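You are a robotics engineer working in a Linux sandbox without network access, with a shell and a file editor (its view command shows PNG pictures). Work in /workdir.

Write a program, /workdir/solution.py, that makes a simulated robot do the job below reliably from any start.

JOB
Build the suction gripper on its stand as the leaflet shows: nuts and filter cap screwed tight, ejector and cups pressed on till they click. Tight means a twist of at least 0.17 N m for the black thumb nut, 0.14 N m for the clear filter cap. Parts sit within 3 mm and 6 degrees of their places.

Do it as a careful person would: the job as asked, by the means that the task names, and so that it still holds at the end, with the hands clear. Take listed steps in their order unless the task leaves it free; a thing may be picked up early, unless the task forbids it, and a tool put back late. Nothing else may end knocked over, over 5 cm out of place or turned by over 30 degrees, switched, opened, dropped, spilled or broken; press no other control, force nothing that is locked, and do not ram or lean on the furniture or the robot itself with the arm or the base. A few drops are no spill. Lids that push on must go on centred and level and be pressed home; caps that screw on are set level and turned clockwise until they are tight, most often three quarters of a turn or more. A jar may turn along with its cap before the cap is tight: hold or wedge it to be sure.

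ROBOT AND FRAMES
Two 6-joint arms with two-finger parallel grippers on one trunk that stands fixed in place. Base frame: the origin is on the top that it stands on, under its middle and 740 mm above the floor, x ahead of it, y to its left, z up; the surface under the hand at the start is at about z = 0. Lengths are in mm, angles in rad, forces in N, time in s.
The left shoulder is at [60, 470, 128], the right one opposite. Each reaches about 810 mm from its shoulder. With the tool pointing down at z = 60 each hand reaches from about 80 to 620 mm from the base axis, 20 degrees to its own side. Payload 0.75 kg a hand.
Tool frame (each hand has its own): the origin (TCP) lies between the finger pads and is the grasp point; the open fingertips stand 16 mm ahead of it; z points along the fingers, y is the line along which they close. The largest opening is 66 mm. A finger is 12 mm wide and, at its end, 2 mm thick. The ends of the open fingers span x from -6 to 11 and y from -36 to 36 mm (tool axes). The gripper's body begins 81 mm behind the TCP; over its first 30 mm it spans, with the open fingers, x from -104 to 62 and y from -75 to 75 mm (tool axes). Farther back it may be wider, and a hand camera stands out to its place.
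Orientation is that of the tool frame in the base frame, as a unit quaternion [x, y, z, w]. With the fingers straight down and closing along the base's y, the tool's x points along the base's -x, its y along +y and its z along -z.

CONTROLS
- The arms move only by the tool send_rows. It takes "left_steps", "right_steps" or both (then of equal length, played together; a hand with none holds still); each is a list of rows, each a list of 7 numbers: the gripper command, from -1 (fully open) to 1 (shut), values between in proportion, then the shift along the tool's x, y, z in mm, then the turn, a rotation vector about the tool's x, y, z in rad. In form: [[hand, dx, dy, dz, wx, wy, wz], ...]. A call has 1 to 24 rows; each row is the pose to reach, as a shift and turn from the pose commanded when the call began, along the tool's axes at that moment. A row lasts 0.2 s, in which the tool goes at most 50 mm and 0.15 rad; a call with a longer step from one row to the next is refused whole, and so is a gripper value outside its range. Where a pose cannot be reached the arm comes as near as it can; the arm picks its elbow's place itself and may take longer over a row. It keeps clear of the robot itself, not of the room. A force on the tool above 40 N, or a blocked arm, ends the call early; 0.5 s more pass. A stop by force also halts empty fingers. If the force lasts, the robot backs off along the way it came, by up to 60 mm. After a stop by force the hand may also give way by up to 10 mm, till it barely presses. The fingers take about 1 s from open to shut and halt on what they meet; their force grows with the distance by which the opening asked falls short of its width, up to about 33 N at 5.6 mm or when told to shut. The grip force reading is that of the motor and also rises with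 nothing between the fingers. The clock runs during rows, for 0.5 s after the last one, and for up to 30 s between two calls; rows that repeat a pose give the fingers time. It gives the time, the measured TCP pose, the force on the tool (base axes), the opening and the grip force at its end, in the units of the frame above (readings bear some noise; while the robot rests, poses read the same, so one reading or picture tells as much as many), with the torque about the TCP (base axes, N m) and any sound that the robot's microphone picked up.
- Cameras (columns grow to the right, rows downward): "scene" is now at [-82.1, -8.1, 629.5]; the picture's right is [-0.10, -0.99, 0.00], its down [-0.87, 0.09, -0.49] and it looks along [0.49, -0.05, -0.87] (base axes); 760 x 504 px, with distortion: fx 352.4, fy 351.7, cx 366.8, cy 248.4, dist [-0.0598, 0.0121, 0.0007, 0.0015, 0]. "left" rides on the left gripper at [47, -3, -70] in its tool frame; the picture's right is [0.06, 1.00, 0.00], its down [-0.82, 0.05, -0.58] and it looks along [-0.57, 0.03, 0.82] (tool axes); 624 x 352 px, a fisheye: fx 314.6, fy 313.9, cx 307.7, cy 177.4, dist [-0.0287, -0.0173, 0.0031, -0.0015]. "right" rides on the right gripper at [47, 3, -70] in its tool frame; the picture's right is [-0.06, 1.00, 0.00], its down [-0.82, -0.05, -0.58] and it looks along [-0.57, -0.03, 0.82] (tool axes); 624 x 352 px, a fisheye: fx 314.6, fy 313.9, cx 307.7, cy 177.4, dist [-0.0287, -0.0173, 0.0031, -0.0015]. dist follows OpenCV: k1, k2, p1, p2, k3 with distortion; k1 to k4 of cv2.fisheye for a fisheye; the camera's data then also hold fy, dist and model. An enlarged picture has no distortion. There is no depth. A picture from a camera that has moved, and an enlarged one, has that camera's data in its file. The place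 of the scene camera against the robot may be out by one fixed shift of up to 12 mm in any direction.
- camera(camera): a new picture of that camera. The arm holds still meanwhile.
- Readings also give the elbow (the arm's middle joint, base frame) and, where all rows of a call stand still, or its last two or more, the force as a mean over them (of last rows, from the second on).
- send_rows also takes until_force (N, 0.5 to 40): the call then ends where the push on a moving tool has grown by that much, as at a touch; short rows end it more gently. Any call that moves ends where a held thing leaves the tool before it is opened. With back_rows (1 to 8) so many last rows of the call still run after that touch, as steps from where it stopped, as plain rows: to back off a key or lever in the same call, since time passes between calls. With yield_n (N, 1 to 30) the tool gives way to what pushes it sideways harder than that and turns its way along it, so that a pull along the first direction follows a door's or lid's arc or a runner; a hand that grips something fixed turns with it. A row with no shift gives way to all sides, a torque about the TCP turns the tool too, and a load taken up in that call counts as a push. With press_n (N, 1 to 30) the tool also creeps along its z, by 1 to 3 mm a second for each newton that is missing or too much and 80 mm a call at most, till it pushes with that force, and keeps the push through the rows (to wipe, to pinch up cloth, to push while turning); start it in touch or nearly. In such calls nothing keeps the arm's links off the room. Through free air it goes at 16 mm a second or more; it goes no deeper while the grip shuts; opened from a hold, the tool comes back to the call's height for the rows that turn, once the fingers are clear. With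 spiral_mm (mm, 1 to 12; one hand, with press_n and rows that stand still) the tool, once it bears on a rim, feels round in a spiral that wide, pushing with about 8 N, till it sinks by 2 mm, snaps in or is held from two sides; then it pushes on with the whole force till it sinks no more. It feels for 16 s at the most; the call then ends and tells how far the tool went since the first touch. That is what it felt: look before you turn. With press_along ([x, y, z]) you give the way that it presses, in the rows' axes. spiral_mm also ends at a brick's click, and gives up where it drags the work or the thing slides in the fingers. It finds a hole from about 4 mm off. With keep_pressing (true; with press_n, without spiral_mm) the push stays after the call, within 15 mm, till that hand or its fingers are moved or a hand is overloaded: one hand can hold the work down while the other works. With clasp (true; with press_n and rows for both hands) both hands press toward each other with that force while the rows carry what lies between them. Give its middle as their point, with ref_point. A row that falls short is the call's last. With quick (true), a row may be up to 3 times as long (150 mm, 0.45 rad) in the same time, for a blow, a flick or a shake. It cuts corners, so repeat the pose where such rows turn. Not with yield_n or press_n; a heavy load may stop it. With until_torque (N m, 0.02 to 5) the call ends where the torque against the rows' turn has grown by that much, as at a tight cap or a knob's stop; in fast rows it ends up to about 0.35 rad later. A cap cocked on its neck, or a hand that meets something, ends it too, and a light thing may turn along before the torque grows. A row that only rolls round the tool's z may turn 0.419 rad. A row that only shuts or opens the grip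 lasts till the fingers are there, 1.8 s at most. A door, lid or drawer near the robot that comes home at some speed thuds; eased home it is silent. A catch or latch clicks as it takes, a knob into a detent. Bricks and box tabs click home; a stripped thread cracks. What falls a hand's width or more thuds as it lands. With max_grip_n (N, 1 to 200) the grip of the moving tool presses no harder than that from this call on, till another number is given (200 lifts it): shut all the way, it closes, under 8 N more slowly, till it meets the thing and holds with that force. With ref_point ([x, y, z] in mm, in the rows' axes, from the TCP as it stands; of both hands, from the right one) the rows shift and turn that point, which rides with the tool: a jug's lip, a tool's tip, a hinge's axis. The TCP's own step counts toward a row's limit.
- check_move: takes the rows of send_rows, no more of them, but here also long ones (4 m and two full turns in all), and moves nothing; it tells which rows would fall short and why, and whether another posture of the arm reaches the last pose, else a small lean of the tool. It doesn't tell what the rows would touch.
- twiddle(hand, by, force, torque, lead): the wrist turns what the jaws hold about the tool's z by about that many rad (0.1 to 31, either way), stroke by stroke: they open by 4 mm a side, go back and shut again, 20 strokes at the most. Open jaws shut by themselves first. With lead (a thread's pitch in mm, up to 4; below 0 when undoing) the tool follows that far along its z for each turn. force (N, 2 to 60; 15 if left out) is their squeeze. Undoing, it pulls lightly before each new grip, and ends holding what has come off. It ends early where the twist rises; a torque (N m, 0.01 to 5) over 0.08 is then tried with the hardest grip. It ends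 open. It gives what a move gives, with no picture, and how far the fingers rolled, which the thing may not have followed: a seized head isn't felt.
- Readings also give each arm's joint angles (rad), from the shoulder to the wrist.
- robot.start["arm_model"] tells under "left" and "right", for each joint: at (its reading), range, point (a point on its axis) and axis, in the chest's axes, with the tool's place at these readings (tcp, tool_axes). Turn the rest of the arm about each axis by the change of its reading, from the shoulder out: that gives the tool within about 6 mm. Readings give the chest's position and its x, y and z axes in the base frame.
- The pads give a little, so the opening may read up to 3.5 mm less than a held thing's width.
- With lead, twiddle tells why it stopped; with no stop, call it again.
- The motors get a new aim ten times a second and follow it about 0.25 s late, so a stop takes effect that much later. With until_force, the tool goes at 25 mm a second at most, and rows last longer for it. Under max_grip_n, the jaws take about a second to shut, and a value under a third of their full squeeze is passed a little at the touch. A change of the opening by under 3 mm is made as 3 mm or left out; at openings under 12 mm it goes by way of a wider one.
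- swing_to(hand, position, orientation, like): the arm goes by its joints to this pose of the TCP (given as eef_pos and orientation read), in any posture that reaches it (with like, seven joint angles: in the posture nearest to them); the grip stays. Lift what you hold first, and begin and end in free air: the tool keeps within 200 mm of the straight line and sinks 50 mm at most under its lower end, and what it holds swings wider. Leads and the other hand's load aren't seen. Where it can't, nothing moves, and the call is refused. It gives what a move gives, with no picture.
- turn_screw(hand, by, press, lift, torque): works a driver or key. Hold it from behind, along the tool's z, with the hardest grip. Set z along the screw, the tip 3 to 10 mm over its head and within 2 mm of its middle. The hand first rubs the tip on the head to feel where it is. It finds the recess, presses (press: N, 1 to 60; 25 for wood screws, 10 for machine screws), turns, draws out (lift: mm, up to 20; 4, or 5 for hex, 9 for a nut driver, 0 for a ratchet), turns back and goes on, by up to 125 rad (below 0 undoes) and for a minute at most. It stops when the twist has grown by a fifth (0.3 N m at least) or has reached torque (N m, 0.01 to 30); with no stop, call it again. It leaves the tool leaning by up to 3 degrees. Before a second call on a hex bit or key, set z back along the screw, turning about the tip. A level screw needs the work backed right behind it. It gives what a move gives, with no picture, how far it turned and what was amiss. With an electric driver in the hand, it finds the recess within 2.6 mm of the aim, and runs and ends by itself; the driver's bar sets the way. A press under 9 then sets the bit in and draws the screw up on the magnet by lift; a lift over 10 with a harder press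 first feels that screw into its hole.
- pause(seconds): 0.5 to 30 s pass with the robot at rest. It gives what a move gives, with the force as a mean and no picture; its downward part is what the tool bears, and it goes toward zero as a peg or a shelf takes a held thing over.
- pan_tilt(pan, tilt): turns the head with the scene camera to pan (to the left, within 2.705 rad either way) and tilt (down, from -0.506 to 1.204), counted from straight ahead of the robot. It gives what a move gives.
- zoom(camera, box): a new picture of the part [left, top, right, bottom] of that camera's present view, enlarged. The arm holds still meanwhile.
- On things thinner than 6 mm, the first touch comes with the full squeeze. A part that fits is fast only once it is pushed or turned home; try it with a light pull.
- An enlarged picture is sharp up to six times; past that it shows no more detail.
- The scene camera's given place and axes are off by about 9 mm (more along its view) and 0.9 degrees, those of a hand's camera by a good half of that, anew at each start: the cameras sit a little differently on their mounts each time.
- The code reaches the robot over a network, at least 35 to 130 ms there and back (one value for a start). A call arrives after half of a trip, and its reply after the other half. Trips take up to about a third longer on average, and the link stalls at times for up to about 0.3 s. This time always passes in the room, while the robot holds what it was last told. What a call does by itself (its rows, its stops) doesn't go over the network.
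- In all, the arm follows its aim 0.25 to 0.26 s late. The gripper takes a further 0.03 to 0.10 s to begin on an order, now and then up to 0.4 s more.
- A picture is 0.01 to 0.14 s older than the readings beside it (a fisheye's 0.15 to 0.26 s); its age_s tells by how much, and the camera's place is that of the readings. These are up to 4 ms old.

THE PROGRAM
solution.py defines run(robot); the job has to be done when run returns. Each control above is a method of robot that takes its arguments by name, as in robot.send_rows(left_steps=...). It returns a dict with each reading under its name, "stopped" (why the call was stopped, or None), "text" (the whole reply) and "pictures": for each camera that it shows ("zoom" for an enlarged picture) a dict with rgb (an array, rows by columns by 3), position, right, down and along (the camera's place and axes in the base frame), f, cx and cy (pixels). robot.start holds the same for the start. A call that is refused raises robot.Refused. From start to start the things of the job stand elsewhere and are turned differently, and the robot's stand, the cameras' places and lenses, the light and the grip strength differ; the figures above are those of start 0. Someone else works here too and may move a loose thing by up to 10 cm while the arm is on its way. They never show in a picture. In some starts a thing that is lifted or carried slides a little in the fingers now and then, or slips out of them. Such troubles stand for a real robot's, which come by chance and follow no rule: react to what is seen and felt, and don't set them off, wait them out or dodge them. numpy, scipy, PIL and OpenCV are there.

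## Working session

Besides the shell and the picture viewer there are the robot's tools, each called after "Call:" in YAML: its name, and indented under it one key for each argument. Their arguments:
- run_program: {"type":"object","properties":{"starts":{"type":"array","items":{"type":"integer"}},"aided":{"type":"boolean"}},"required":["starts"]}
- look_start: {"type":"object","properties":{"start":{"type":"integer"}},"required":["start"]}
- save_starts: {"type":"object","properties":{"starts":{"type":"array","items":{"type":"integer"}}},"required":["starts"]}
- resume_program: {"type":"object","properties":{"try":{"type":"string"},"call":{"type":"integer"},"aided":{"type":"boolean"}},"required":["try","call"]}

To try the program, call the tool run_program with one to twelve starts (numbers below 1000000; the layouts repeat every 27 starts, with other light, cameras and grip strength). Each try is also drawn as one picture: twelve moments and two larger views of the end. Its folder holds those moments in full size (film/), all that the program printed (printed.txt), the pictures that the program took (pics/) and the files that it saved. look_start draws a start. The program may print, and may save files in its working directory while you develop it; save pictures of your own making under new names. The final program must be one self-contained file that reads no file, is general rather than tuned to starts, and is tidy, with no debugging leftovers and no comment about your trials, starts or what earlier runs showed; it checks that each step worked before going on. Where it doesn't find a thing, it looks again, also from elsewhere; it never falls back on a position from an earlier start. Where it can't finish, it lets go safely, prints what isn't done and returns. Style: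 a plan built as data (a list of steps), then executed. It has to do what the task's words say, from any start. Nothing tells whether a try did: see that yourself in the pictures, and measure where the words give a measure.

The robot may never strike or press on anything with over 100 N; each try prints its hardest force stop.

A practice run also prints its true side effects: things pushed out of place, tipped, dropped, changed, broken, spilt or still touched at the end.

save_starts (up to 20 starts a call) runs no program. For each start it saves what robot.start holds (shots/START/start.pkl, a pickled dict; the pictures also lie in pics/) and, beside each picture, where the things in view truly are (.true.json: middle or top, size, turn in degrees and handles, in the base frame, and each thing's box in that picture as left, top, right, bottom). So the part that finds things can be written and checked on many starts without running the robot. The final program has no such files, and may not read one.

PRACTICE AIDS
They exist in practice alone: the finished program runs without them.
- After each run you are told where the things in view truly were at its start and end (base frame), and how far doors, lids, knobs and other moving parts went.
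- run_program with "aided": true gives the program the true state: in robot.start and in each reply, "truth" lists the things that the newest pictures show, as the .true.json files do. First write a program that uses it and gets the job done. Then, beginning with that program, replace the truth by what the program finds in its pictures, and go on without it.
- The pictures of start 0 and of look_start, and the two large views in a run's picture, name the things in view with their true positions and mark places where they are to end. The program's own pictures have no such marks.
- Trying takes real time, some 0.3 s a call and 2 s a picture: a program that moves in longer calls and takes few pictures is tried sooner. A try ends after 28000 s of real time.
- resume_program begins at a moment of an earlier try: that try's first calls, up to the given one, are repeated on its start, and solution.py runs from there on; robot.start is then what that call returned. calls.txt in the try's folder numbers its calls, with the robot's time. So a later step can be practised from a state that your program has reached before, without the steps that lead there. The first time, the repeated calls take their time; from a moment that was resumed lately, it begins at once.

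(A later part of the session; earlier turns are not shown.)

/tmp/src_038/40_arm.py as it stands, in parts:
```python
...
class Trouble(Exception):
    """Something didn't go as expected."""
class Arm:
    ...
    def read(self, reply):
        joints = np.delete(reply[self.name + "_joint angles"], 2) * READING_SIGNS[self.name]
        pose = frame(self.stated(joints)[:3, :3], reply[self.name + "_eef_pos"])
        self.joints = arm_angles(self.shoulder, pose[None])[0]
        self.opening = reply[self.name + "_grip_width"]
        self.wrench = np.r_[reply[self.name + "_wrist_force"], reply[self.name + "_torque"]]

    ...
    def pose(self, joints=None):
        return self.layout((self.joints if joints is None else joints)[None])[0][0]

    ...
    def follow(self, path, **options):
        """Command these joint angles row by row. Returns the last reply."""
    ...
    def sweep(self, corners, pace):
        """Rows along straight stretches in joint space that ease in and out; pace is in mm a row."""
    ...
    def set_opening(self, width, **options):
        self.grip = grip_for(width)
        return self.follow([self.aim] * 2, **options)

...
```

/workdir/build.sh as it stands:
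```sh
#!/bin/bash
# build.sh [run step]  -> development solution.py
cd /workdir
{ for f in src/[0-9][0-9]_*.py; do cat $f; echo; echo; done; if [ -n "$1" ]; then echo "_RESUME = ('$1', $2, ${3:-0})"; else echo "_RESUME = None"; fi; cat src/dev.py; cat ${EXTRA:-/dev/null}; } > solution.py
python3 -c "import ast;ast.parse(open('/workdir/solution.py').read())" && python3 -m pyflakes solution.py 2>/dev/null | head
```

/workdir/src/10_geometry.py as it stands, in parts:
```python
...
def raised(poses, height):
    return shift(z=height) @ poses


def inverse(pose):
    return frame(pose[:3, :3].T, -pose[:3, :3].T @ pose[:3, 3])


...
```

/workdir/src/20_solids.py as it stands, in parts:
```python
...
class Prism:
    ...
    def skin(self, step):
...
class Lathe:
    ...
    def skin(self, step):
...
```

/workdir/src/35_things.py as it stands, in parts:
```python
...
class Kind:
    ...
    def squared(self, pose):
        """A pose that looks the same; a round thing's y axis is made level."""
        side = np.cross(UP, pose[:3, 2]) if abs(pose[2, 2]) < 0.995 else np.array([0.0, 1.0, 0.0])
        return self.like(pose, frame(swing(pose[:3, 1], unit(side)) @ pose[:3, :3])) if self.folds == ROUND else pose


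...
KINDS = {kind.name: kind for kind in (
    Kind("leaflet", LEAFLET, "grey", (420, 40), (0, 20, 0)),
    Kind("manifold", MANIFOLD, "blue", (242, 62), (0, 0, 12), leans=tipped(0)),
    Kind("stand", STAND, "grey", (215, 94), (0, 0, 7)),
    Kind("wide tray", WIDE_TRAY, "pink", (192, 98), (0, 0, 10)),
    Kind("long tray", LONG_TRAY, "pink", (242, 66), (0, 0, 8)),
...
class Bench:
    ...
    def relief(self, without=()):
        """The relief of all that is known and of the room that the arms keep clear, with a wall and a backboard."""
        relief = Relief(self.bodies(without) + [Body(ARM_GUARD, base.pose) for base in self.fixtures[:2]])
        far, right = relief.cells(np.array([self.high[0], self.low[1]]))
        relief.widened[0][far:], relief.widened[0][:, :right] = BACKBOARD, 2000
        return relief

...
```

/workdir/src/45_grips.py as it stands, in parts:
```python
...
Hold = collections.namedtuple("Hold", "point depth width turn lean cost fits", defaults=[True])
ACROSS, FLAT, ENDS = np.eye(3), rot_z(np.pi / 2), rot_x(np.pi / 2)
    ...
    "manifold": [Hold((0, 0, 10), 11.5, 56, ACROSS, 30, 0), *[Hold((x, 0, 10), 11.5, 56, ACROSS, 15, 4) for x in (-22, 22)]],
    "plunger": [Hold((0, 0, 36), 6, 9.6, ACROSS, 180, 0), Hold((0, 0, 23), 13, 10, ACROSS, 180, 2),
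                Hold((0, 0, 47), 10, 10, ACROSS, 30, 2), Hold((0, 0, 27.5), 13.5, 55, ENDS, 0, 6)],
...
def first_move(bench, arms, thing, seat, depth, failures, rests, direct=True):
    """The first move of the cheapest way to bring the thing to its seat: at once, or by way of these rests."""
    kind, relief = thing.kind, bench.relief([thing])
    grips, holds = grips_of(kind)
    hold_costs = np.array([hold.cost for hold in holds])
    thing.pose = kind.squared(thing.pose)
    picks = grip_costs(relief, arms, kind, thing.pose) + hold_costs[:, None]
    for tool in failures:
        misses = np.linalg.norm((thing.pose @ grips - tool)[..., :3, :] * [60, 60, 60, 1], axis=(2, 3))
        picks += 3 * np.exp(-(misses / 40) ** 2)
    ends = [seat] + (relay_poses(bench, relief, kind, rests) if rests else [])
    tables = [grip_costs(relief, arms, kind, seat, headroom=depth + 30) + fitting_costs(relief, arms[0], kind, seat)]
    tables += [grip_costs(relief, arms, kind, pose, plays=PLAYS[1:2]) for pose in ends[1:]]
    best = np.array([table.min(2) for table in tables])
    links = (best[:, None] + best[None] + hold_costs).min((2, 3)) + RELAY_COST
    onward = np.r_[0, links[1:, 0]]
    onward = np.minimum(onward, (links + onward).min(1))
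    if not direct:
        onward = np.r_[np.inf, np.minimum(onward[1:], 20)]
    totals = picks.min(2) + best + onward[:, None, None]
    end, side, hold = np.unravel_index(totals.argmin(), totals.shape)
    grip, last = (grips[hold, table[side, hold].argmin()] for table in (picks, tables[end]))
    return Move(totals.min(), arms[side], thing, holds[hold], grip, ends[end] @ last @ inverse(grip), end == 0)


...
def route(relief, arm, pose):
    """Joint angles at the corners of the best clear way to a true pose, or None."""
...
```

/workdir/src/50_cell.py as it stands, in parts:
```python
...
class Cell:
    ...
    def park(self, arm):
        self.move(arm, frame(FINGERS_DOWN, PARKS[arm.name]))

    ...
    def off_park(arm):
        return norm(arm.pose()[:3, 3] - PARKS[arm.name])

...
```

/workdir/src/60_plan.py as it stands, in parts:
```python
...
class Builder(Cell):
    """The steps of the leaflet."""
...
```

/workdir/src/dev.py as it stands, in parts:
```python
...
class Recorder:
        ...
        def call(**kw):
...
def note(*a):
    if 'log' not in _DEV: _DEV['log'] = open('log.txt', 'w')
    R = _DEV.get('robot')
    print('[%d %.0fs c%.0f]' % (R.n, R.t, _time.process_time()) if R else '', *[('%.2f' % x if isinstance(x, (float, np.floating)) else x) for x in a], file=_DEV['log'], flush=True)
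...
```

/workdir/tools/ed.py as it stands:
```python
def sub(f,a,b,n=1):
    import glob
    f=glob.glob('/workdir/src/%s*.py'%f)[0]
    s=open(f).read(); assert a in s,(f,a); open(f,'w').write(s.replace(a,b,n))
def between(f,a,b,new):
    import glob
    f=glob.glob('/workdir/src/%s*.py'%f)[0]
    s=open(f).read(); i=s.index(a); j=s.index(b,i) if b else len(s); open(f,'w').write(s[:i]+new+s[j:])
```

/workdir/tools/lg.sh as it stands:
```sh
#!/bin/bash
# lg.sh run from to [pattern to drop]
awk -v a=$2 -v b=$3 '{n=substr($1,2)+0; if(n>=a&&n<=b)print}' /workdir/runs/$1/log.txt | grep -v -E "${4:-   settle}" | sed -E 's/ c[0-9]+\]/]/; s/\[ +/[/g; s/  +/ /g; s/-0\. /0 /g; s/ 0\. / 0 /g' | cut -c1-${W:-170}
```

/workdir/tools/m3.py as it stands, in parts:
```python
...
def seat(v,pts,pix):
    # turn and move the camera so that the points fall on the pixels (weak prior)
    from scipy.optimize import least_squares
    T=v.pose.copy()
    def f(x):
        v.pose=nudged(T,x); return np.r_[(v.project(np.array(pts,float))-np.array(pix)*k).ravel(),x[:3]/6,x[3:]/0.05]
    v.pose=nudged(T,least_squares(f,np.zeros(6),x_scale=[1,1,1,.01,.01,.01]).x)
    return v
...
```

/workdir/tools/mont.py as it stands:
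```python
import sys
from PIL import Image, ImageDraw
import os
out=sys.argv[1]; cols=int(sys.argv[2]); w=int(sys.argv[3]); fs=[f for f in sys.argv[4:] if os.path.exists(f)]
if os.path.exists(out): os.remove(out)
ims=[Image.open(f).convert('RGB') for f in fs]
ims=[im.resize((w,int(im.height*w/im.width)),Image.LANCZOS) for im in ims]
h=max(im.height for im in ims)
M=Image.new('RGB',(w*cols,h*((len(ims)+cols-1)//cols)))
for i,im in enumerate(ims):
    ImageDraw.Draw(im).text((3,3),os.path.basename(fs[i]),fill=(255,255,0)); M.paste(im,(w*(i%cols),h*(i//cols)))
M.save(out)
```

```bash
cd /workdir; tools/lg.sh 040_start90 0 480 "lower|settle|TEXT|localise" | cut -c1-170 | awk '/STEP 7/{exit} {print}' | head -120
```

```text
[204 0s] resumed left [-0.7 -1.7 -4.3 0 0.7 -0.1]
[204 0s] resumed right [0.1 0 -0.7 0 0. 0 ]
[204 0s] STEP 6 put in plunger 4
[204 0s] search [100. 0 0.] 0
[205 325s] move left cost 1.17 [110. 17. 110.] [6.2 0.2 -1.9 0.2 -1.1 -0.1]
[207 325s] plan left nut 4.51 [130. -31. 8.] [120. 140. 0.] w 23.40 tilts [4, 0]
[208 337s] move left cost 1.86 [134. -30. 75.] [3.9 1. -3.6 0.5 -0.5 0.1]
[209 337s] refind nut [0.75] [0.2 -0.6 0 0.5 -0.2 0 ] TRUE+1.6,+0.6,+0.3/t0~3
[212 342s] refind nut [0.67] [-0.7 0.2 0.2 0.9 -2.9 -0.1] TRUE+2.3,+0.5,+0.1/t0~1
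[213 344s] at grip [1.7 -0.9 1.1 -0.4 0 0.3]
[214 345s] shut 22.50 [1.9 -0.7 0.7 -0.3 -0.4 0.3]
[215 345s] held nut [52.2] [1.4 0.3 -1.3 1.5 0.8 0 ] TRUE+0.6,+0.4,+1.5/t1~3
[217 352s] move left cost 0.84 [123. 141. 57.] [3.3 -0.1 0.7 -0.2 -0.5 0 ]
[219 352s] follow nut 1.03 [101.5] 22.50
[226 362s] refind nut [0.78] [0.2 0.1 0.4 0.5 4.1 0 ] TRUE+1.3,+0.1,+0.2/t0~4
[226 362s] plan right plunger 11.33 [104. -20. 7.] [57. -150. 10.] w 10 tilts [9, 9]
[227 368s] move left cost 1.14 [380. 430. 250.] [-1.2 3.8 1. -0.4 0.1 0.5]
[228 373s] move right cost 1.08 [106. -23. 76.] [-0.8 -1.3 -3. -0.3 -0.2 -0.1]
[229 373s] refind plunger [0.64] [-0.9 1.5 -0.1 0.7 0.2 -0.6] TRUE+2.5,+0.2,+0.4/t96~95
[231 375s] refind plunger [0.65] [-0.2 -0.2 0.3 0 0.1 0.5] TRUE+2.8,+0.4,+0.1/t96~95
[232 377s] at grip [0.5 0 0.2 -0.2 0 -0.3]
[233 379s] shut 12.30 [0.4 0.2 -0.6 -0.3 0.1 -0.4]
[234 379s] held plunger [56.6] [0.7 0.4 0.8 -0.2 -0.2 -1.2] TRUE+2.6,-0.1,-0.7/t96~95
[236 384s] STOPPED send_rows stopped in row 6 (right hand): the held thing left the tool; the commanded pose is now the measured one
[236 384s] TROUBLE the plunger slipped out of the fingers 
[238 390s] move right cost 1.08 [380. -400. 250.] [-0.6 1. -1. 1.3 0.4 -0.1]
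[247 390s] survey [('leaflet', 0.92, [515.0, 93.0, 132.0]), ('wide tray', 1.01, [188.0, -287.0, 9.0]), ('long tray', 1.01, [329.0, -260.0, 7.0]), ('keeper', 0.8, [323.0, 
[247 390s] STEP 6 put in plunger 4
[247 390s] plan left plunger 11.29 [102. -58. 7.] [-17. 150. 10.] w 10 tilts [1, 2]
[248 400s] move left cost 1.20 [104. -66. 75.] [4.1 0.8 -0.3 0.1 -0.8 0.1]
[249 400s] refind plunger [0.66] [0.1 -0.1 -0.6 0.3 0 -0.3] TRUE+1.2,+0.4,+0.9/t96~95
[253 408s] refind plunger [0.69] [0.5 -0.3 0.5 -0.1 0 0.5] TRUE+0.7,+0.7,+0.4/t96~95
[254 410s] at grip [-0.3 0.4 -1.6 0.1 -0.2 0.4]
[255 411s] shut 11.00 [-0.8 0.5 -1.4 0.1 -0.2 0.4]
[256 411s] held plunger [59.4] [0.2 0 0.9 2.4 0.6 -0.4] TRUE+0.1,-0.1,-0.5/t94~93
[259 422s] move left cost 2.46 [3. 150. 53.] [1.9 -0.4 0.3 -0.2 -0.7 0.3]
[261 422s] held plunger [63.5] [-0.1 0.4 -1. 0 -2. 0.2] TRUE+2.1,+2.0,+0.9/t93~93
[269 432s] refind plunger [0.7] [-0.5 -0.1 -1.5 0.1 -0.4 1. ] TRUE+2.7,+2.8,+1.8/t96~95
[269 432s] plan left plunger 11.19 [8. 149. 5.] [-17. 150. 10.] w 10 tilts [2, 2]
[271 442s] move left cost 3.00 [6. 149. 74.] [0.1 -0.5 0.8 -0.3 -0.2 0 ]
[272 442s] refind plunger [0.65] [1.5 1.3 -0.4 0 -0.3 -0.2] TRUE+1.2,+1.6,+2.1/t96~95
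[274 444s] refind plunger [0.75] [0.1 0.3 -0.3 0 -0.4 0.2] TRUE+1.0,+1.3,+2.4/t96~94
[275 446s] at grip [0.3 0.2 -0.2 -0.1 -0.1 -0.1]
[276 448s] shut 8.60 [0.3 1.4 -1. 0.3 -0.2 -0.2]
[277 448s] held plunger [64.4] [-0.2 0.1 1. 0 0.6 0.2] TRUE+1.3,+0.7,+1.4/t96~95
[279 453s] move left cost 0.21 [9. 150. 53.] [0.5 -0.3 0.9 -0.4 0 -0.1]
[281 453s] follow plunger 1.08 [106.6] 8.50
[289 464s] refind plunger [0.72] [0.2 0.1 -1.2 0 -0.8 0.1] TRUE+0.5,+0.9,+1.5/t96~95
[289 464s] plan left plunger 11.19 [9. 149. 6.] [-17. 150. 10.] w 10 tilts [2, 2]
[290 468s] move left cost 0.18 [7. 149. 74.] [0.1 0.3 1.3 -0.3 0 -0.3]
[291 468s] refind plunger [0.65] [-0.8 -0.1 -0.2 0 -0.2 -0.3] TRUE+1.3,+1.0,+1.7/t96~94
[293 470s] refind plunger [0.75] [0.4 0 0. 0 0. 0.2] TRUE+0.9,+0.9,+1.7/t96~94
[294 472s] at grip [-1.8 0.3 0.1 0.3 0.3 0.1]
[295 474s] shut 8.90 [-1.8 0.2 0.3 0.1 0.2 0 ]
[296 474s] held plunger [66.2] [-1.5 0 0.6 0 -0.4 -0.4] TRUE+1.4,+0.8,+1.0/t95~94
[298 479s] move left cost 0.21 [8. 150. 55.] [0.2 -0.2 0.8 -0.3 -0.1 -0.2]
[300 479s] follow plunger 0.98 [104.5] [-0.1 0.1 -0.3 0 -0.7 0 ] 8.60
[308 490s] refind plunger [0.72] [-0.9 -4. -0.9 0.3 -0.8 2.7] TRUE+1.0,+1.5,+1.2/t96~95
[308 490s] plan left plunger 11.19 [9. 145. 6.] [-17. 150. 10.] w 10 tilts [2, 2]
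[309 494s] move left cost 0.21 [7. 145. 74.] [-0.2 0 0.2 -0.2 -0.1 -0.2]
[310 494s] refind plunger [0.66] [-0.3 0 -0.2 0 0 -0.1] TRUE+1.4,+1.5,+1.4/t96~95
[312 496s] refind plunger [0.74] [0.9 -0.2 -0.3 0 -0.5 -0.1] TRUE+0.4,+1.6,+1.6/t96~94
[313 498s] at grip [0.7 -0.5 -0.4 0.3 0 -0.3]
[314 499s] shut 8.70 [0.7 0.6 -1. 0.4 -0.1 -0.3]
[315 499s] held plunger [64.6] [-0.4 0 0.7 0 0.7 -0.1] TRUE+0.9,+1.0,+0.9/t96~95
[317 505s] move left cost 0.24 [9. 150. 54.] [0.5 -0.3 0.8 -0.4 -0.2 -0.5]
[319 505s] follow plunger 0.51 [105.2] [0 -0.1 -2.5 0 -0.5 0.1] 8.70
[327 516s] refind plunger [0.73] [0.1 0.2 -0.8 0.1 -1. 0.7] TRUE+0.1,+1.3,+1.0/t96~95
[327 516s] plan left plunger 11.19 [9. 150. 6.] [-17. 150. 10.] w 10 tilts [2, 2]
[328 519s] move left cost 0.18 [7. 150. 74.] [0.6 -0.8 0.5 -0.2 -0.1 -0.1]
[329 519s] refind plunger [0.66] [-0.5 0.2 -0.7 0 0. 0.2] TRUE+0.6,+1.2,+1.8/t96~95
[331 522s] refind plunger [0.76] [0.4 0.2 -0.5 0 -0.2 -0.1] TRUE+0.2,+0.9,+2.3/t96~94
[332 524s] at grip [-0.1 -0.9 0.3 -0.1 -0.2 -0.6]
[333 525s] shut 8.70 [0. -0.3 -0.6 0.1 -0.3 -0.6]
[334 525s] held plunger [65.4] [-0.4 0.1 0.8 0 0.7 -0.1] TRUE+0.7,+1.2,+1.5/t96~95
[335 527s] STOPPED send_rows stopped in row 8 (left hand): the held thing left the tool; the commanded pose is now the measured one
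[335 527s] TROUBLE the plunger slipped out of the fingers 
[337 535s] move left cost 1.41 [380. 430. 250.] [-0.9 2.9 -1.7 -0.7 0.4 0.3]
[346 535s] survey [('leaflet', 0.92, [515.0, 93.0, 132.0]), ('wide tray', 1.01, [188.0, -287.0, 9.0]), ('long tray', 1.01, [329.0, -260.0, 7.0]), ('keeper', 0.8, [323.0, 
[346 535s] STEP 6 put in plunger 4
[346 535s] plan left plunger 5.29 [11. 152. 7.] final w 10 tilts [44, 52]
[347 543s] move left cost 1.05 [18. 152. 70.] [-0.1 -0.4 2.2 -0.5 -0.2 0.1]
[348 543s] refind plunger [0.71] [-1.1 -3.2 -0.8 0 -0.1 -0.4] TRUE+1.6,+3.5,+1.1/t96~95
[350 545s] refind plunger [0.67] [-1.3 1.1 -2.1 -0.1 -0.7 -1.2] TRUE+2.9,+2.4,+3.2/t96~95
[352 548s] refind plunger [0.65] [-0.1 -0.3 -0.4 0 -0.3 -0.1] TRUE+3.0,+2.8,+3.6/t96~94
[353 550s] at grip [-0.4 0 2.3 -0.4 0.1 -0.3]
[354 551s] shut 14.40 [-1. -0.8 2.2 -0.4 0.3 0.1]
[355 552s] TROUBLE the fingers didn't close on the plunger as they should 
[357 560s] move left cost 1.05 [380. 430. 250.] [-2.4 2.1 -1.5 -0.8 0 -0.1]
[366 560s] survey [('leaflet', 0.92, [515.0, 93.0, 132.0]), ('wide tray', 1.01, [188.0, -287.0, 9.0]), ('long tray', 1.01, [329.0, -260.0, 7.0]), ('keeper', 0.8, [323.0, 
[366 560s] STEP 6 put in plunger 4
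[366 560s] plan left plunger 6.00 [11. 151. 7.] final w 10 tilts [36, 60]
[368 571s] move left cost 1.86 [12. 151. 74.] [0 -0.3 0.5 -0.3 -0.3 -0.1]
[369 571s] refind plunger [0.72] [-2.3 -2.6 -1.7 0 0.1 -0.4] TRUE+3.1,+3.0,+2.0/t96~96
[371 573s] refind plunger [0.68] [0.4 0.3 0.6 0 -0.3 0.1] TRUE+2.7,+2.7,+1.4/t96~95
[372 576s] at grip [-1.5 0 0.5 -0.1 0.3 0 ]
[373 577s] shut 14.40 [-1.6 0.1 0.1 -0.1 0.3 -0.1]
[374 578s] TROUBLE the fingers didn't close on the plunger as they should 
[377 589s] move left cost 1.74 [380. 430. 250.] [-2.8 1.4 -1. -0.5 0.1 -0.1]
[386 589s] survey [('leaflet', 0.92, [515.0, 93.0, 132.0]), ('wide tray', 1.01, [188.0, -287.0, 9.0]), ('long tray', 1.01, [329.0, -260.0, 7.0]), ('keeper', 0.8, [323.0, 
[386 589s] STEP 6 put in plunger 4
[386 589s] plan left plunger 8.28 [11. 151. 7.] final w 10 tilts [44, 52]
[387 597s] move left cost 1.05 [18. 151. 70.] [-0.6 -0.8 1.1 -0.2 -0.1 -0.1]
[388 597s] refind plunger [0.7] [-1.3 -2.5 -1.1 -0.1 -0.1 -0.6] TRUE+2.2,+2.8,+1.3/t96~95
[390 600s] refind plunger [0.69] [0. -0.2 -0.5 0 -0.7 0.2] TRUE+2.2,+3.1,+1.8/t96~95
[391 602s] at grip [-0.8 0 0.6 0.1 0.1 0.1]
[392 603s] shut 8.70 [-1. -0.6 0.6 -0.1 0.2 0.2]
[393 603s] held plunger [65.9] [-0.1 0 0.8 0 -1.6 0.1] TRUE+1.3,+2.7,+0.9/t96~93
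[395 612s] move left cost 1.56 [222. 43. 111.] [-1.8 -0.6 -0.1 0.1 0.4 -0.2]
[396 612s] follow plunger 0.91 [90.7] 8.70
[396 612s] line up [-1.7 -2. 42.4 -0.4 0.5 0 ] TRUE-0.6,-0.2,-0.8/t3~0
[398 614s] follow plunger 0.94 [93.9] 8.70
[398 614s] line up [-0.8 0 22. -0.2 -0.2 0 ] TRUE-0.1,-0.2,-0.5/t2~0
[401 620s] follow plunger 0.92 [93.9] 8.70
[401 620s] line up [-0.1 -0.2 16.5 0 0.2 0 ] TRUE-0.1,+0.2,-0.9/t2~0
[405 624s] follow plunger 0.85 [87.5 87.5 87.5] 8.70
[405 624s] seen plunger [-0.6 -0.4 12. 0 -0.4 0 ] TRUE-0.3,+0.3,-0.5/t2~0
[406 630s] circle plunger 1 0.15 [-0.1 0.6 8.2]
[407 635s] circle plunger 3 -8.16 [4.2 -3. 2.4]
[412 639s] sketch lost 0.53 [55.1 55.1 38.9]
```

```bash
cd /workdir; python3 - <<'E'
exec(open('tools/ed.py').read())
sub('45','Hold((0, 0, 23), 13, 10, ACROSS, 180, 2)','Hold((0, 0, 30), 13, 10, ACROSS, 180, 1.5)')
sub('45','''    thing.pose = kind.squared(thing.pose)
''','''    thing.pose = raised(kind.squared(thing.pose), max(-thing.skin[:, 2].min(), 0))
''')
E
cat > exp/drop.py <<'E'
_hit = set(); _insert = Builder.insert
def _i(self, arm, seat, planned):
    if seat not in _hit and KINDS[seat.part].small:
        _hit.add(seat); rng = np.random.default_rng(int(abs(arm.joints.sum()) * 1e6))
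        cost, corners = route(self.bench.relief([arm.part]), arm, raised(planned @ inverse(arm.hold), seat.depth + 30))
        for other in self.arms:
            if other is not arm and self.off_park(other) > 60: self.park(other)
        rows = arm.sweep(corners, 28); k = int(rng.uniform(0, 1) * len(rows))
        if k: arm.follow(rows[:k])
        part, arm.part = arm.part, None; part.lost = True
        note('INJECT drop', seat.part, (arm.pose() @ arm.hold)[:3, 3]); arm.set_opening(arm.opening + 14)
        arm.call("pause", seconds=1.5)
        raise Trouble('injected')
    _insert(self, arm, seat, planned)
Builder.insert = _i
E
EXTRA=exp/drop.py ./build.sh
```

```text
(no output)
```

Call:
run_program:
  starts: [108,110,112,114]
  aided: true

```text
start 108: the program ran to its end; ended at 458 s after 309 calls; force stops 0; side effects: none; picture: runs/041_start108/film.png
truly, at the start (base frame, mm): blue manifold middle [228.0, 283.0, 23.0], turned -70.0 degrees; keeper plate middle [372.0, 337.0, 16.0], turned -95.0 degrees; white filter middle [394.0, -463.0, 11.0], turned 176.0 degrees; brass plunger middle [378.0, -38.0, 28.0], turned 132.0 degrees; brass plunger middle [69.0, -18.0, 28.0], turned -166.0 degrees; brass plunger middle [410.0, -103.0, 28.0], turned -139.0 degrees; brass plunger middle [275.0, -398.0, 28.0], turned -137.0 degrees; black thumb nut middle [186.0, -165.0, 8.0], turned 23.0 degrees; black thumb nut middle [204.0, -49.0, 8.0], turned 32.0 degrees; clear filter cap middle [470.0, -174.0, 18.0], turned 10.0 degrees; vacuum ejector middle [95.0, -278.0, 9.0], turned -141.0 degrees; red suction cup middle [201.0, -1.0, 10.0], turned 153.0 degrees; red suction cup middle [331.0, -416.0, 10.0], turned 6.0 degrees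; red suction cup middle [213.0, -123.0, 10.0], turned -35.0 degrees; red suction cup middle [159.0, -59.0, 10.0], turned -91.0 degrees; leaflet middle [559.0, 80.0, 133.0], turned -97.0 degrees
truly, at the end (base frame, mm): blue manifold middle [295.0, 29.0, 51.0], turned -90.0 degrees; keeper plate middle [372.0, 337.0, 16.0], turned -95.0 degrees; white filter middle [394.0, -463.0, 11.0], turned 176.0 degrees; brass plunger middle [403.0, 10.0, 7.0], turned 150.0 degrees; brass plunger middle [195.0, -41.0, 7.0], turned -24.0 degrees; brass plunger middle [311.0, 97.0, 64.0], turned -78.0 degrees; brass plunger middle [310.0, 47.0, 64.0], turned 131.0 degrees; black thumb nut middle [186.0, -165.0, 8.0], turned 23.0 degrees; black thumb nut middle [169.0, 67.0, 8.0], turned -118.0 degrees; clear filter cap middle [470.0, -174.0, 18.0], turned 10.0 degrees; vacuum ejector middle [95.0, -278.0, 9.0], turned -141.0 degrees; red suction cup middle [168.0, 168.0, 10.0], turned -91.0 degrees; red suction cup middle [331.0, -416.0, 10.0], turned 6.0 degrees; red suction cup middle [213.0, -123.0, 10.0], turned -35.0 degrees; red suction cup middle [117.0, -71.0, 10.0], turned 23.0 degrees; fittings holder middle [380.0, -260.0, 7.0], turned -90.0 degrees
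put in plunger 1: injected
put in plunger 2: injected
put in plunger 3: injected
put in plunger 3: there is no way to get hold of the plunger
put in plunger 3: there is no way to get hold of the plunger
put in plunger 3: there is no way to get hold of the plunger
put in plunger 3: there is no way to get hold of the plunger
put in plunger 3: there is no way to get hold of the plunger
put in plunger 3: there is no way to get hold of the plunger
put in plunger 3: there is no way to get hold of the plunger
Not done: put in plunger 3; put in plunger 4; lay on the keeper plate; set on nut 1; set on nut 2; screw nut 1 tight; screw nut 2 tight; put on the filter; set on the filter cap; screw the filter cap tight; press in the ejector; press on cup 1; press on cup 2; press on cup 3; press on cup 4; take the hands clear

start 110: the program ran to its end; ended at 379 s after 258 calls; force stops 0; side effects: none; picture: runs/041_start110/film.png
truly, at the start (base frame, mm): blue manifold middle [206.0, 237.0, 23.0], turned -123.0 degrees; keeper plate middle [361.0, 252.0, 16.0], turned -92.0 degrees; white filter middle [331.0, -327.0, 11.0], turned -151.0 degrees; brass plunger middle [527.0, -184.0, 28.0], turned 82.0 degrees; brass plunger middle [489.0, -262.0, 28.0], turned -53.0 degrees; brass plunger middle [123.0, -64.0, 28.0], turned 3.0 degrees; brass plunger middle [217.0, -125.0, 28.0], turned 92.0 degrees; black thumb nut middle [211.0, -70.0, 8.0], turned -161.0 degrees; black thumb nut middle [442.0, -314.0, 8.0], turned -13.0 degrees; clear filter cap middle [376.0, -187.0, 32.0], turned -92.0 degrees; vacuum ejector middle [243.0, -410.0, 9.0], turned 43.0 degrees; red suction cup middle [176.0, -201.0, 10.0], turned 85.0 degrees; red suction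 cup middle [385.0, -65.0, 10.0], turned 62.0 degrees; red suction cup middle [181.0, -16.0, 10.0], turned -35.0 degrees; red suction cup middle [280.0, 38.0, 22.0], turned 172.0 degrees; fittings holder middle [380.0, -260.0, 7.0], turned -90.0 degrees
truly, at the end (base frame, mm): blue manifold middle [295.0, 29.0, 51.0], turned -90.0 degrees; keeper plate middle [361.0, 252.0, 16.0], turned -92.0 degrees; white filter middle [331.0, -327.0, 11.0], turned -151.0 degrees; brass plunger middle [311.0, 47.0, 64.0], turned -8.0 degrees; brass plunger middle [519.0, -167.0, 7.0], turned -56.0 degrees; brass plunger middle [204.0, 37.0, 7.0], turned 35.0 degrees; brass plunger middle [311.0, 96.0, 64.0], turned -178.0 degrees; black thumb nut middle [211.0, -70.0, 8.0], turned -161.0 degrees; black thumb nut middle [442.0, -314.0, 8.0], turned -13.0 degrees; clear filter cap middle [376.0, -187.0, 32.0], turned -92.0 degrees; vacuum ejector middle [243.0, -410.0, 9.0], turned 43.0 degrees; red suction cup middle [176.0, -201.0, 10.0], turned 85.0 degrees; red suction cup middle [385.0, -65.0, 10.0], turned 62.0 degrees; red suction cup middle [126.0, 53.0, 10.0], turned -178.0 degrees; red suction cup middle [32.0, 144.0, 10.0], turned 87.0 degrees; fittings holder middle [380.0, -260.0, 7.0], turned -90.0 degrees
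put in plunger 1: injected
put in plunger 2: injected
put in plunger 3: there is no way to get hold of the plunger
put in plunger 3: there is no way to get hold of the plunger
put in plunger 3: there is no way to get hold of the plunger
put in plunger 3: there is no way to get hold of the plunger
put in plunger 3: there is no way to get hold of the plunger
put in plunger 3: there is no way to get hold of the plunger
put in plunger 3: there is no way to get hold of the plunger
put in plunger 3: there is no way to get hold of the plunger
Not done: put in plunger 3; put in plunger 4; lay on the keeper plate; set on nut 1; set on nut 2; screw nut 1 tight; screw nut 2 tight; put on the filter; set on the filter cap; screw the filter cap tight; press in the ejector; press on cup 1; press on cup 2; press on cup 3; press on cup 4; take the hands clear

start 112: the program ran to its end; ended at 466 s after 321 calls; force stops 0; side effects: none; picture: runs/041_start112/film.png
truly, at the start (base frame, mm): blue manifold middle [6.0, 293.0, 23.0], turned -12.0 degrees; keeper plate middle [286.0, 254.0, 16.0], turned -98.0 degrees; white filter middle [112.0, -12.0, 11.0], turned 108.0 degrees; brass plunger middle [400.0, -214.0, 28.0], turned 48.0 degrees; brass plunger middle [41.0, -127.0, 28.0], turned -128.0 degrees; brass plunger middle [-47.0, -129.0, 28.0], turned -140.0 degrees; brass plunger middle [487.0, -175.0, 28.0], turned -180.0 degrees; black thumb nut middle [96.0, -92.0, 8.0], turned 123.0 degrees; black thumb nut middle [277.0, 71.0, 8.0], turned -161.0 degrees; clear filter cap middle [342.0, -326.0, 18.0], turned -40.0 degrees; vacuum ejector middle [250.0, -455.0, 9.0], turned -179.0 degrees; red suction cup middle [123.0, 117.0, 14.0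], turned -150.0 degrees; red suction cup middle [339.0, -419.0, 10.0], turned -180.0 degrees; red suction cup middle [259.0, 8.0, 10.0], turned -68.0 degrees; red suction cup middle [223.0, -222.0, 10.0], turned 112.0 degrees; keeper rest middle [286.0, 254.0, 6.0], turned -98.0 degrees
truly, at the end (base frame, mm): blue manifold middle [195.0, 29.0, 51.0], turned -90.0 degrees; keeper plate middle [286.0, 254.0, 16.0], turned -98.0 degrees; white filter middle [112.0, -12.0, 11.0], turned 108.0 degrees; brass plunger middle [272.0, 19.0, 7.0], turned -151.0 degrees; brass plunger middle [212.0, 47.0, 64.0], turned -3.0 degrees; brass plunger middle [60.0, -130.0, 7.0], turned 89.0 degrees; brass plunger middle [212.0, 97.0, 64.0], turned -120.0 degrees; black thumb nut middle [49.0, 118.0, 8.0], turned 74.0 degrees; black thumb nut middle [308.0, 108.0, 8.0], turned 5.0 degrees; clear filter cap middle [342.0, -326.0, 18.0], turned -40.0 degrees; vacuum ejector middle [250.0, -455.0, 9.0], turned -179.0 degrees; red suction cup middle [123.0, 117.0, 14.0], turned -150.0 degrees; red suction cup middle [339.0, -419.0, 10.0], turned -180.0 degrees; red suction cup middle [18.0, 198.0, 10.0], turned -173.0 degrees; red suction cup middle [223.0, -222.0, 10.0], turned 112.0 degrees; fittings holder middle [280.0, -260.0, 7.0], turned -90.0 degrees
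clear the stand: the cup slipped out of the fingers
put in plunger 1: the plunger slipped out of the fingers
put in plunger 1: injected
put in plunger 2: injected
put in plunger 3: there is no way to get hold of the plunger
put in plunger 3: there is no way to get hold of the plunger
put in plunger 3: there is no way to get hold of the plunger
put in plunger 3: there is no way to get hold of the plunger
put in plunger 3: there is no way to get hold of the plunger
put in plunger 3: there is no way to get hold of the plunger
put in plunger 3: there is no way to get hold of the plunger
put in plunger 3: there is no way to get hold of the plunger
Not done: put in plunger 3; put in plunger 4; lay on the keeper plate; set on nut 1; set on nut 2; screw nut 1 tight; screw nut 2 tight; put on the filter; set on the filter cap; screw the filter cap tight; press in the ejector; press on cup 1; press on cup 2; press on cup 3; press on cup 4; take the hands clear

start 114: the program ran to its end; ended at 2262 s after 1014 calls; force stops 0; side effects: none; picture: runs/041_start114/film.png
truly, at the start (base frame, mm): blue manifold middle [130.0, 223.0, 23.0], turned 70.0 degrees; keeper plate middle [295.0, 326.0, 16.0], turned -106.0 degrees; white filter middle [191.0, -65.0, 11.0], turned -107.0 degrees; brass plunger middle [133.0, 22.0, 28.0], turned -77.0 degrees; brass plunger middle [215.0, 11.0, 28.0], turned 40.0 degrees; brass plunger middle [151.0, -328.0, 28.0], turned 45.0 degrees; brass plunger middle [231.0, -425.0, 28.0], turned 175.0 degrees; black thumb nut middle [307.0, -6.0, 20.0], turned -72.0 degrees; black thumb nut middle [475.0, -263.0, 8.0], turned 36.0 degrees; clear filter cap middle [194.0, -214.0, 18.0], turned -105.0 degrees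; vacuum ejector middle [527.0, -132.0, 9.0], turned -30.0 degrees; red suction cup middle [323.0, -287.0, 10.0], turned 10.0 degrees; red suction cup middle [203.0, -121.0, 10.0], turned 1.0 degrees; red suction cup middle [403.0, -442.0, 10.0], turned -126.0 degrees; red suction cup middle [314.0, -130.0, 10.0], turned -105.0 degrees; leaflet middle [532.0, 188.0, 133.0], turned -83.0 degrees
truly, at the end (base frame, mm): blue manifold middle [295.0, 29.0, 51.0], turned -90.0 degrees; keeper plate middle [295.0, 326.0, 16.0], turned -106.0 degrees; white filter middle [191.0, -65.0, 11.0], turned -107.0 degrees; brass plunger middle [311.0, 97.0, 64.0], turned -11.0 degrees; brass plunger middle [151.0, 33.0, 7.0], turned 71.0 degrees; brass plunger middle [311.0, 48.0, 64.0], turned 151.0 degrees; brass plunger middle [354.0, -132.0, 15.0], turned 26.0 degrees; black thumb nut middle [123.0, -48.0, 8.0], turned -119.0 degrees; black thumb nut middle [475.0, -263.0, 8.0], turned 36.0 degrees; clear filter cap middle [194.0, -214.0, 18.0], turned -105.0 degrees; vacuum ejector middle [527.0, -132.0, 9.0], turned -30.0 degrees; red suction cup middle [323.0, -287.0, 10.0], turned 10.0 degrees; red suction cup middle [203.0, -121.0, 10.0], turned 1.0 degrees; red suction cup middle [403.0, -442.0, 10.0], turned -126.0 degrees; red suction cup middle [314.0, -130.0, 10.0], turned -105.0 degrees; keeper rest middle [295.0, 326.0, 6.0], turned -106.0 degrees
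put in plunger 1: injected
put in plunger 2: injected
put in plunger 3: the plunger isn't where it was
put in plunger 3: there is no way to get hold of the plunger
put in plunger 3: there is no way to get hold of the plunger
put in plunger 3: the right arm fell short: stopped in row 9 (right hand): the arm was blocked (hand on something outside); the commanded pose is now the measured one
put in plunger 3: the right arm fell short: stopped in row 21 (right hand): the arm was blocked; the commanded pose is now the measured one
put in plunger 3: the right arm fell short: stopped in row 22 (right hand): the arm was blocked (hand on something outside); the commanded pose is now the measured one
put in plunger 3: there is no way to get hold of the plunger
put in plunger 3: there is no way to get hold of the plunger
Not done: put in plunger 3; put in plunger 4; lay on the keeper plate; set on nut 1; set on nut 2; screw nut 1 tight; screw nut 2 tight; put on the filter; set on the filter cap; screw the filter cap tight; press in the ejector; press on cup 1; press on cup 2; press on cup 3; press on cup 4; take the hands clear
```

```bash
cd /workdir; for r in 108 110 112; do echo == $r; grep -E "plan |TROUBLE|INJECT|search|STOPPED" runs/041_start$r/log.txt | cut -c1-150 | tail -22 | head -12;  grep survey runs/041_start$r/log.txt | tail -1 | grep -o "('plunger[^)]*)"; done; echo == 114; grep -E "plan |TROUBLE|INJECT|search|STOPPED" runs/041_start114/log.txt | cut -c1-190 | tail -n +9 | head -90
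```

```text
== 108
[131 215s c25] TROUBLE injected 
[143 223s c30]   search [320.  22.  74.] 9
[147 238s c32]  plan left plunger 2.40 [333.  22.  39.] final w 10 tilts [0, 0]
[177 289s c38]  plan left plunger 1.19 [ 70. -17.  28.] final w 9.60 tilts [30, 30]
[187 311s c39] INJECT drop plunger [199.9  67.8  65.1]
[189 314s c39] TROUBLE injected 
[200 321s c47]  plan left nut 6.10 [210. -53.   7.] [170.  70.   0.] w 23.40 tilts [0, 0]
[223 372s c53]  plan left cup 9.23 [173. -41.  10.] [183. 170.  10.] w 14 tilts [2, 2]
[243 409s c57]  plan left plunger inf [404.  10.   7.] final w 9.60 tilts [84, 180]
[243 409s c57] TROUBLE there is no way to get hold of the plunger 
[255 421s c63]  plan left plunger inf [196. -40.   7.] final w 9.60 tilts [84, 180]
[255 421s c63] TROUBLE there is no way to get hold of the plunger 
('plunger', 0.58, [196.0, -41.0, 7.0])
('plunger', 0.65, [404.0, 10.0, 7.0])
== 110
[98 150s c25]  plan left plunger 0.61 [ 216. -125.   28.] final w 9.60 tilts [15, 15]
[129 205s c29]  plan right plunger 0.43 [ 488. -262.   28.] final w 9.60 tilts [7, 7]
[139 226s c30] INJECT drop plunger [ 476.1 -206.4  128.4]
[141 230s c30] TROUBLE injected 
[151 234s c37]  plan right plunger 0.43 [ 526. -183.   28.] final w 9.60 tilts [7, 7]
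[178 290s c44]  plan left cup 6.43 [180. -16.  10.] [150. 140.  10.] w 21 tilts [2, 2]
[183 311s c48]  plan left plunger inf [203.  37.   7.] final w 9.60 tilts [84, 180]
[183 311s c48] TROUBLE there is no way to get hold of the plunger 
[195 326s c53]  plan left plunger inf [ 517. -167.    7.] final w 9.60 tilts [84, 180]
[195 326s c53] TROUBLE there is no way to get hold of the plunger 
[204 326s c61]  plan left plunger inf [203.  37.   7.] final w 9.60 tilts [84, 180]
[204 326s c61] TROUBLE there is no way to get hold of the plunger 
('plunger', 0.65, [203.0, 37.0, 7.0])
('plunger', 0.58, [518.0, -167.0, 7.0])
== 112
[155 254s c49]  plan right plunger 0.40 [ 400. -213.   28.] final w 9.60 tilts [0, 0]
[164 274s c50] INJECT drop plunger [312.6 -43.1  91.5]
[166 278s c50] TROUBLE injected 
[176 282s c53]  plan right plunger 0.40 [  42. -125.   28.] final w 9.60 tilts [0, 0]
[204 334s c61]  plan left nut 4.40 [ 97. -90.   7.] [ 50. 120.   0.] w 23.40 tilts [0, 0]
[225 378s c67]  plan left nut 4.43 [279.  72.   7.] [310. 110.   0.] w 23.40 tilts [8, 8]
[247 419s c72]  plan left plunger inf [  59. -129.    7.] final w 9.60 tilts [84, 180]
[247 419s c72] TROUBLE there is no way to get hold of the plunger 
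[258 429s c76]  plan left plunger inf [273.  21.   7.] final w 9.60 tilts [84, 180]
[258 429s c76] TROUBLE there is no way to get hold of the plunger 
[267 429s c81]  plan left plunger inf [  61. -129.    7.] final w 9.60 tilts [84, 180]
[267 429s c81] TROUBLE there is no way to get hold of the plunger 
('plunger', 0.66, [61.0, -129.0, 7.0])
('plunger', 0.67, [273.0, 20.0, 7.0])
== 114
[137 222s c26] TROUBLE injected 
[147 226s c35]   search [ 349. -130.   21.] 10
[151 242s c42]   search [ 712. -506.   28.] 13
[155 257s c47]   search [ 712. -427.   28.] 20
[158 265s c54]   search [ 420. -160.    0.] 32
[162 279s c64]   search [ 260. -160.    0.] 36
[165 292s c69]   search [ 420. -320.    0.] 38
[168 300s c69]   search [ 260. -320.    0.] 38
[171 303s c70]   search [420.   0.   0.] 38
[176 316s c71]   search [ 580. -160.    0.] 38
[180 325s c71]   search [260.   0.   0.] 38
[185 336s c76]  plan right plunger 0.91 [ 150. -327.   28.] final w 9.60 tilts [23, 22]
[214 392s c79]  plan right plunger 1.12 [ 358. -154.   30.] final w 9.60 tilts [31, 30]
[216 398s c82] TROUBLE the plunger isn't where it was 
[227 408s c91]   search [ 349. -130.   21.] 10
[231 424s c99]   search [ 712. -506.   28.] 12
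[235 440s c106]   search [ 712. -427.   28.] 22
[238 450s c113]   search [ 420. -160.    0.] 34
[242 464s c120]   search [ 260. -160.    0.] 37
[245 474s c123]   search [ 420. -320.    0.] 38
[248 481s c124]   search [420.   0.   0.] 38
[253 493s c125]   search [ 260. -320.    0.] 38
[258 506s c125]   search [260.   0.   0.] 38
[264 520s c130]   search [ 580. -160.    0.] 41
[269 536s c131]   search [ 100. -160.    0.] 41
[272 541s c131]   search [ 580. -320.    0.] 41
[275 547s c132]   search [580.   0.   0.] 41
[275 547s c132]   search [ 100. -320.    0.] 41
[279 556s c132]   search [100.   0.   0.] 41
[283 566s c133]   search [ 420. -480.    0.] 41
[288 578s c134]   search [ 260. -480.    0.] 41
[291 581s c134]   search [420. 160.   0.] 41
[297 597s c135]   search [260. 160.   0.] 41
[300 600s c135]   search [ 580. -480.    0.] 41
[306 615s c138]   search [580. 160.   0.] 43
[306 615s c138]   search [ 100. -480.    0.] 43
[309 621s c138]   search [100. 160.   0.] 43
[315 637s c139]   search [ -60. -160.    0.] 43
[321 652s c139]   search [ -60. -320.    0.] 43
[324 656s c139]   search [-60.   0.   0.] 43
[324 656s c139]   search [420. 320.   0.] 43
[329 669s c140]   search [260. 320.   0.] 43
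[333 678s c141]   search [ -60. -480.    0.] 43
[333 678s c141]   search [-60. 160.   0.] 43
[336 682s c141]   search [580. 320.   0.] 43
[336 682s c141]   search [100. 320.   0.] 43
[339 686s c141]   search [-60. 320.   0.] 43
[342 689s c142]   search [420. 480.   0.] 43
[347 702s c142]   search [260. 480.   0.] 43
[350 706s c143]   search [580. 480.   0.] 43
[354 717s c143]   search [100. 480.   0.] 43
[358 728s c144]   search [-60. 480.   0.] 43
[362 735s c146]  plan left plunger inf [150.  33.   7.] final w 9.60 tilts [84, 180]
[362 735s c146] TROUBLE there is no way to get hold of the plunger 
[374 749s c156]   search [ 349. -130.   21.] 11
[378 766s c164]   search [ 712. -505.   28.] 15
[382 782s c171]   search [ 712. -426.   28.] 24
[385 792s c177]   search [154.  24.  27.] 36
[390 809s c178]   search [-60. 480.   0.] 36
[395 826s c178]   search [100. 480.   0.] 36
[399 833s c179]   search [-60. 320.   0.] 36
[404 846s c179]   search [100. 320.   0.] 36
[407 849s c180]   search [260. 480.   0.] 36
[412 862s c180]   search [-60. 160.   0.] 36
[416 873s c181]   search [260. 320.   0.] 36
[419 877s c181]   search [100. 160.   0.] 36
[422 881s c182]   search [420. 480.   0.] 36
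[427 894s c182]   search [260. 160.   0.] 36
[432 906s c183]   search [-60.   0.   0.] 36
[432 906s c183]   search [420. 320.   0.] 36
[436 915s c183]   search [100.   0.   0.] 36
[440 923s c186]   search [420. 160.   0.] 36
[443 930s c186]   search [260.   0.   0.] 36
[446 934s c191]   search [580. 480.   0.] 39
[450 946s c191]   search [ -60. -160.    0.] 39
[456 960s c192]   search [580. 320.   0.] 39
[456 960s c192]   search [ 100. -160.    0.] 39
[459 964s c192]   search [420.   0.   0.] 39
[464 976s c193]   search [580. 160.   0.] 39
[464 976s c193]   search [ 260. -160.    0.] 39
[469 990s c197]   search [ -60. -320.    0.] 41
[472 997s c198]   search [580.   0.   0.] 41
[472 997s c198]   search [ 420. -160.    0.] 41
[475 1002s c205]   search [ 100. -320.    0.] 44
[479 1018s c205]   search [ 260. -320.    0.] 44
[483 1026s c206]   search [ 580. -160.    0.] 44
[486 1031s c206]   search [ 420. -320.    0.] 44
[489 1036s c207]   search [ -60. -480.    0.] 44
[489 1036s c207]   search [ 100. -480.    0.] 44
[494 1049s c207]   search [ 260. -480.    0.] 44
```

```bash
cd /workdir; python3 tools/mont.py /tmp/a.png 2 1000 $(for r in 108 110 112 114; do ls runs/041_start$r/dbg/*survey* | tail -1; done)
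```

```text
(no output)
```

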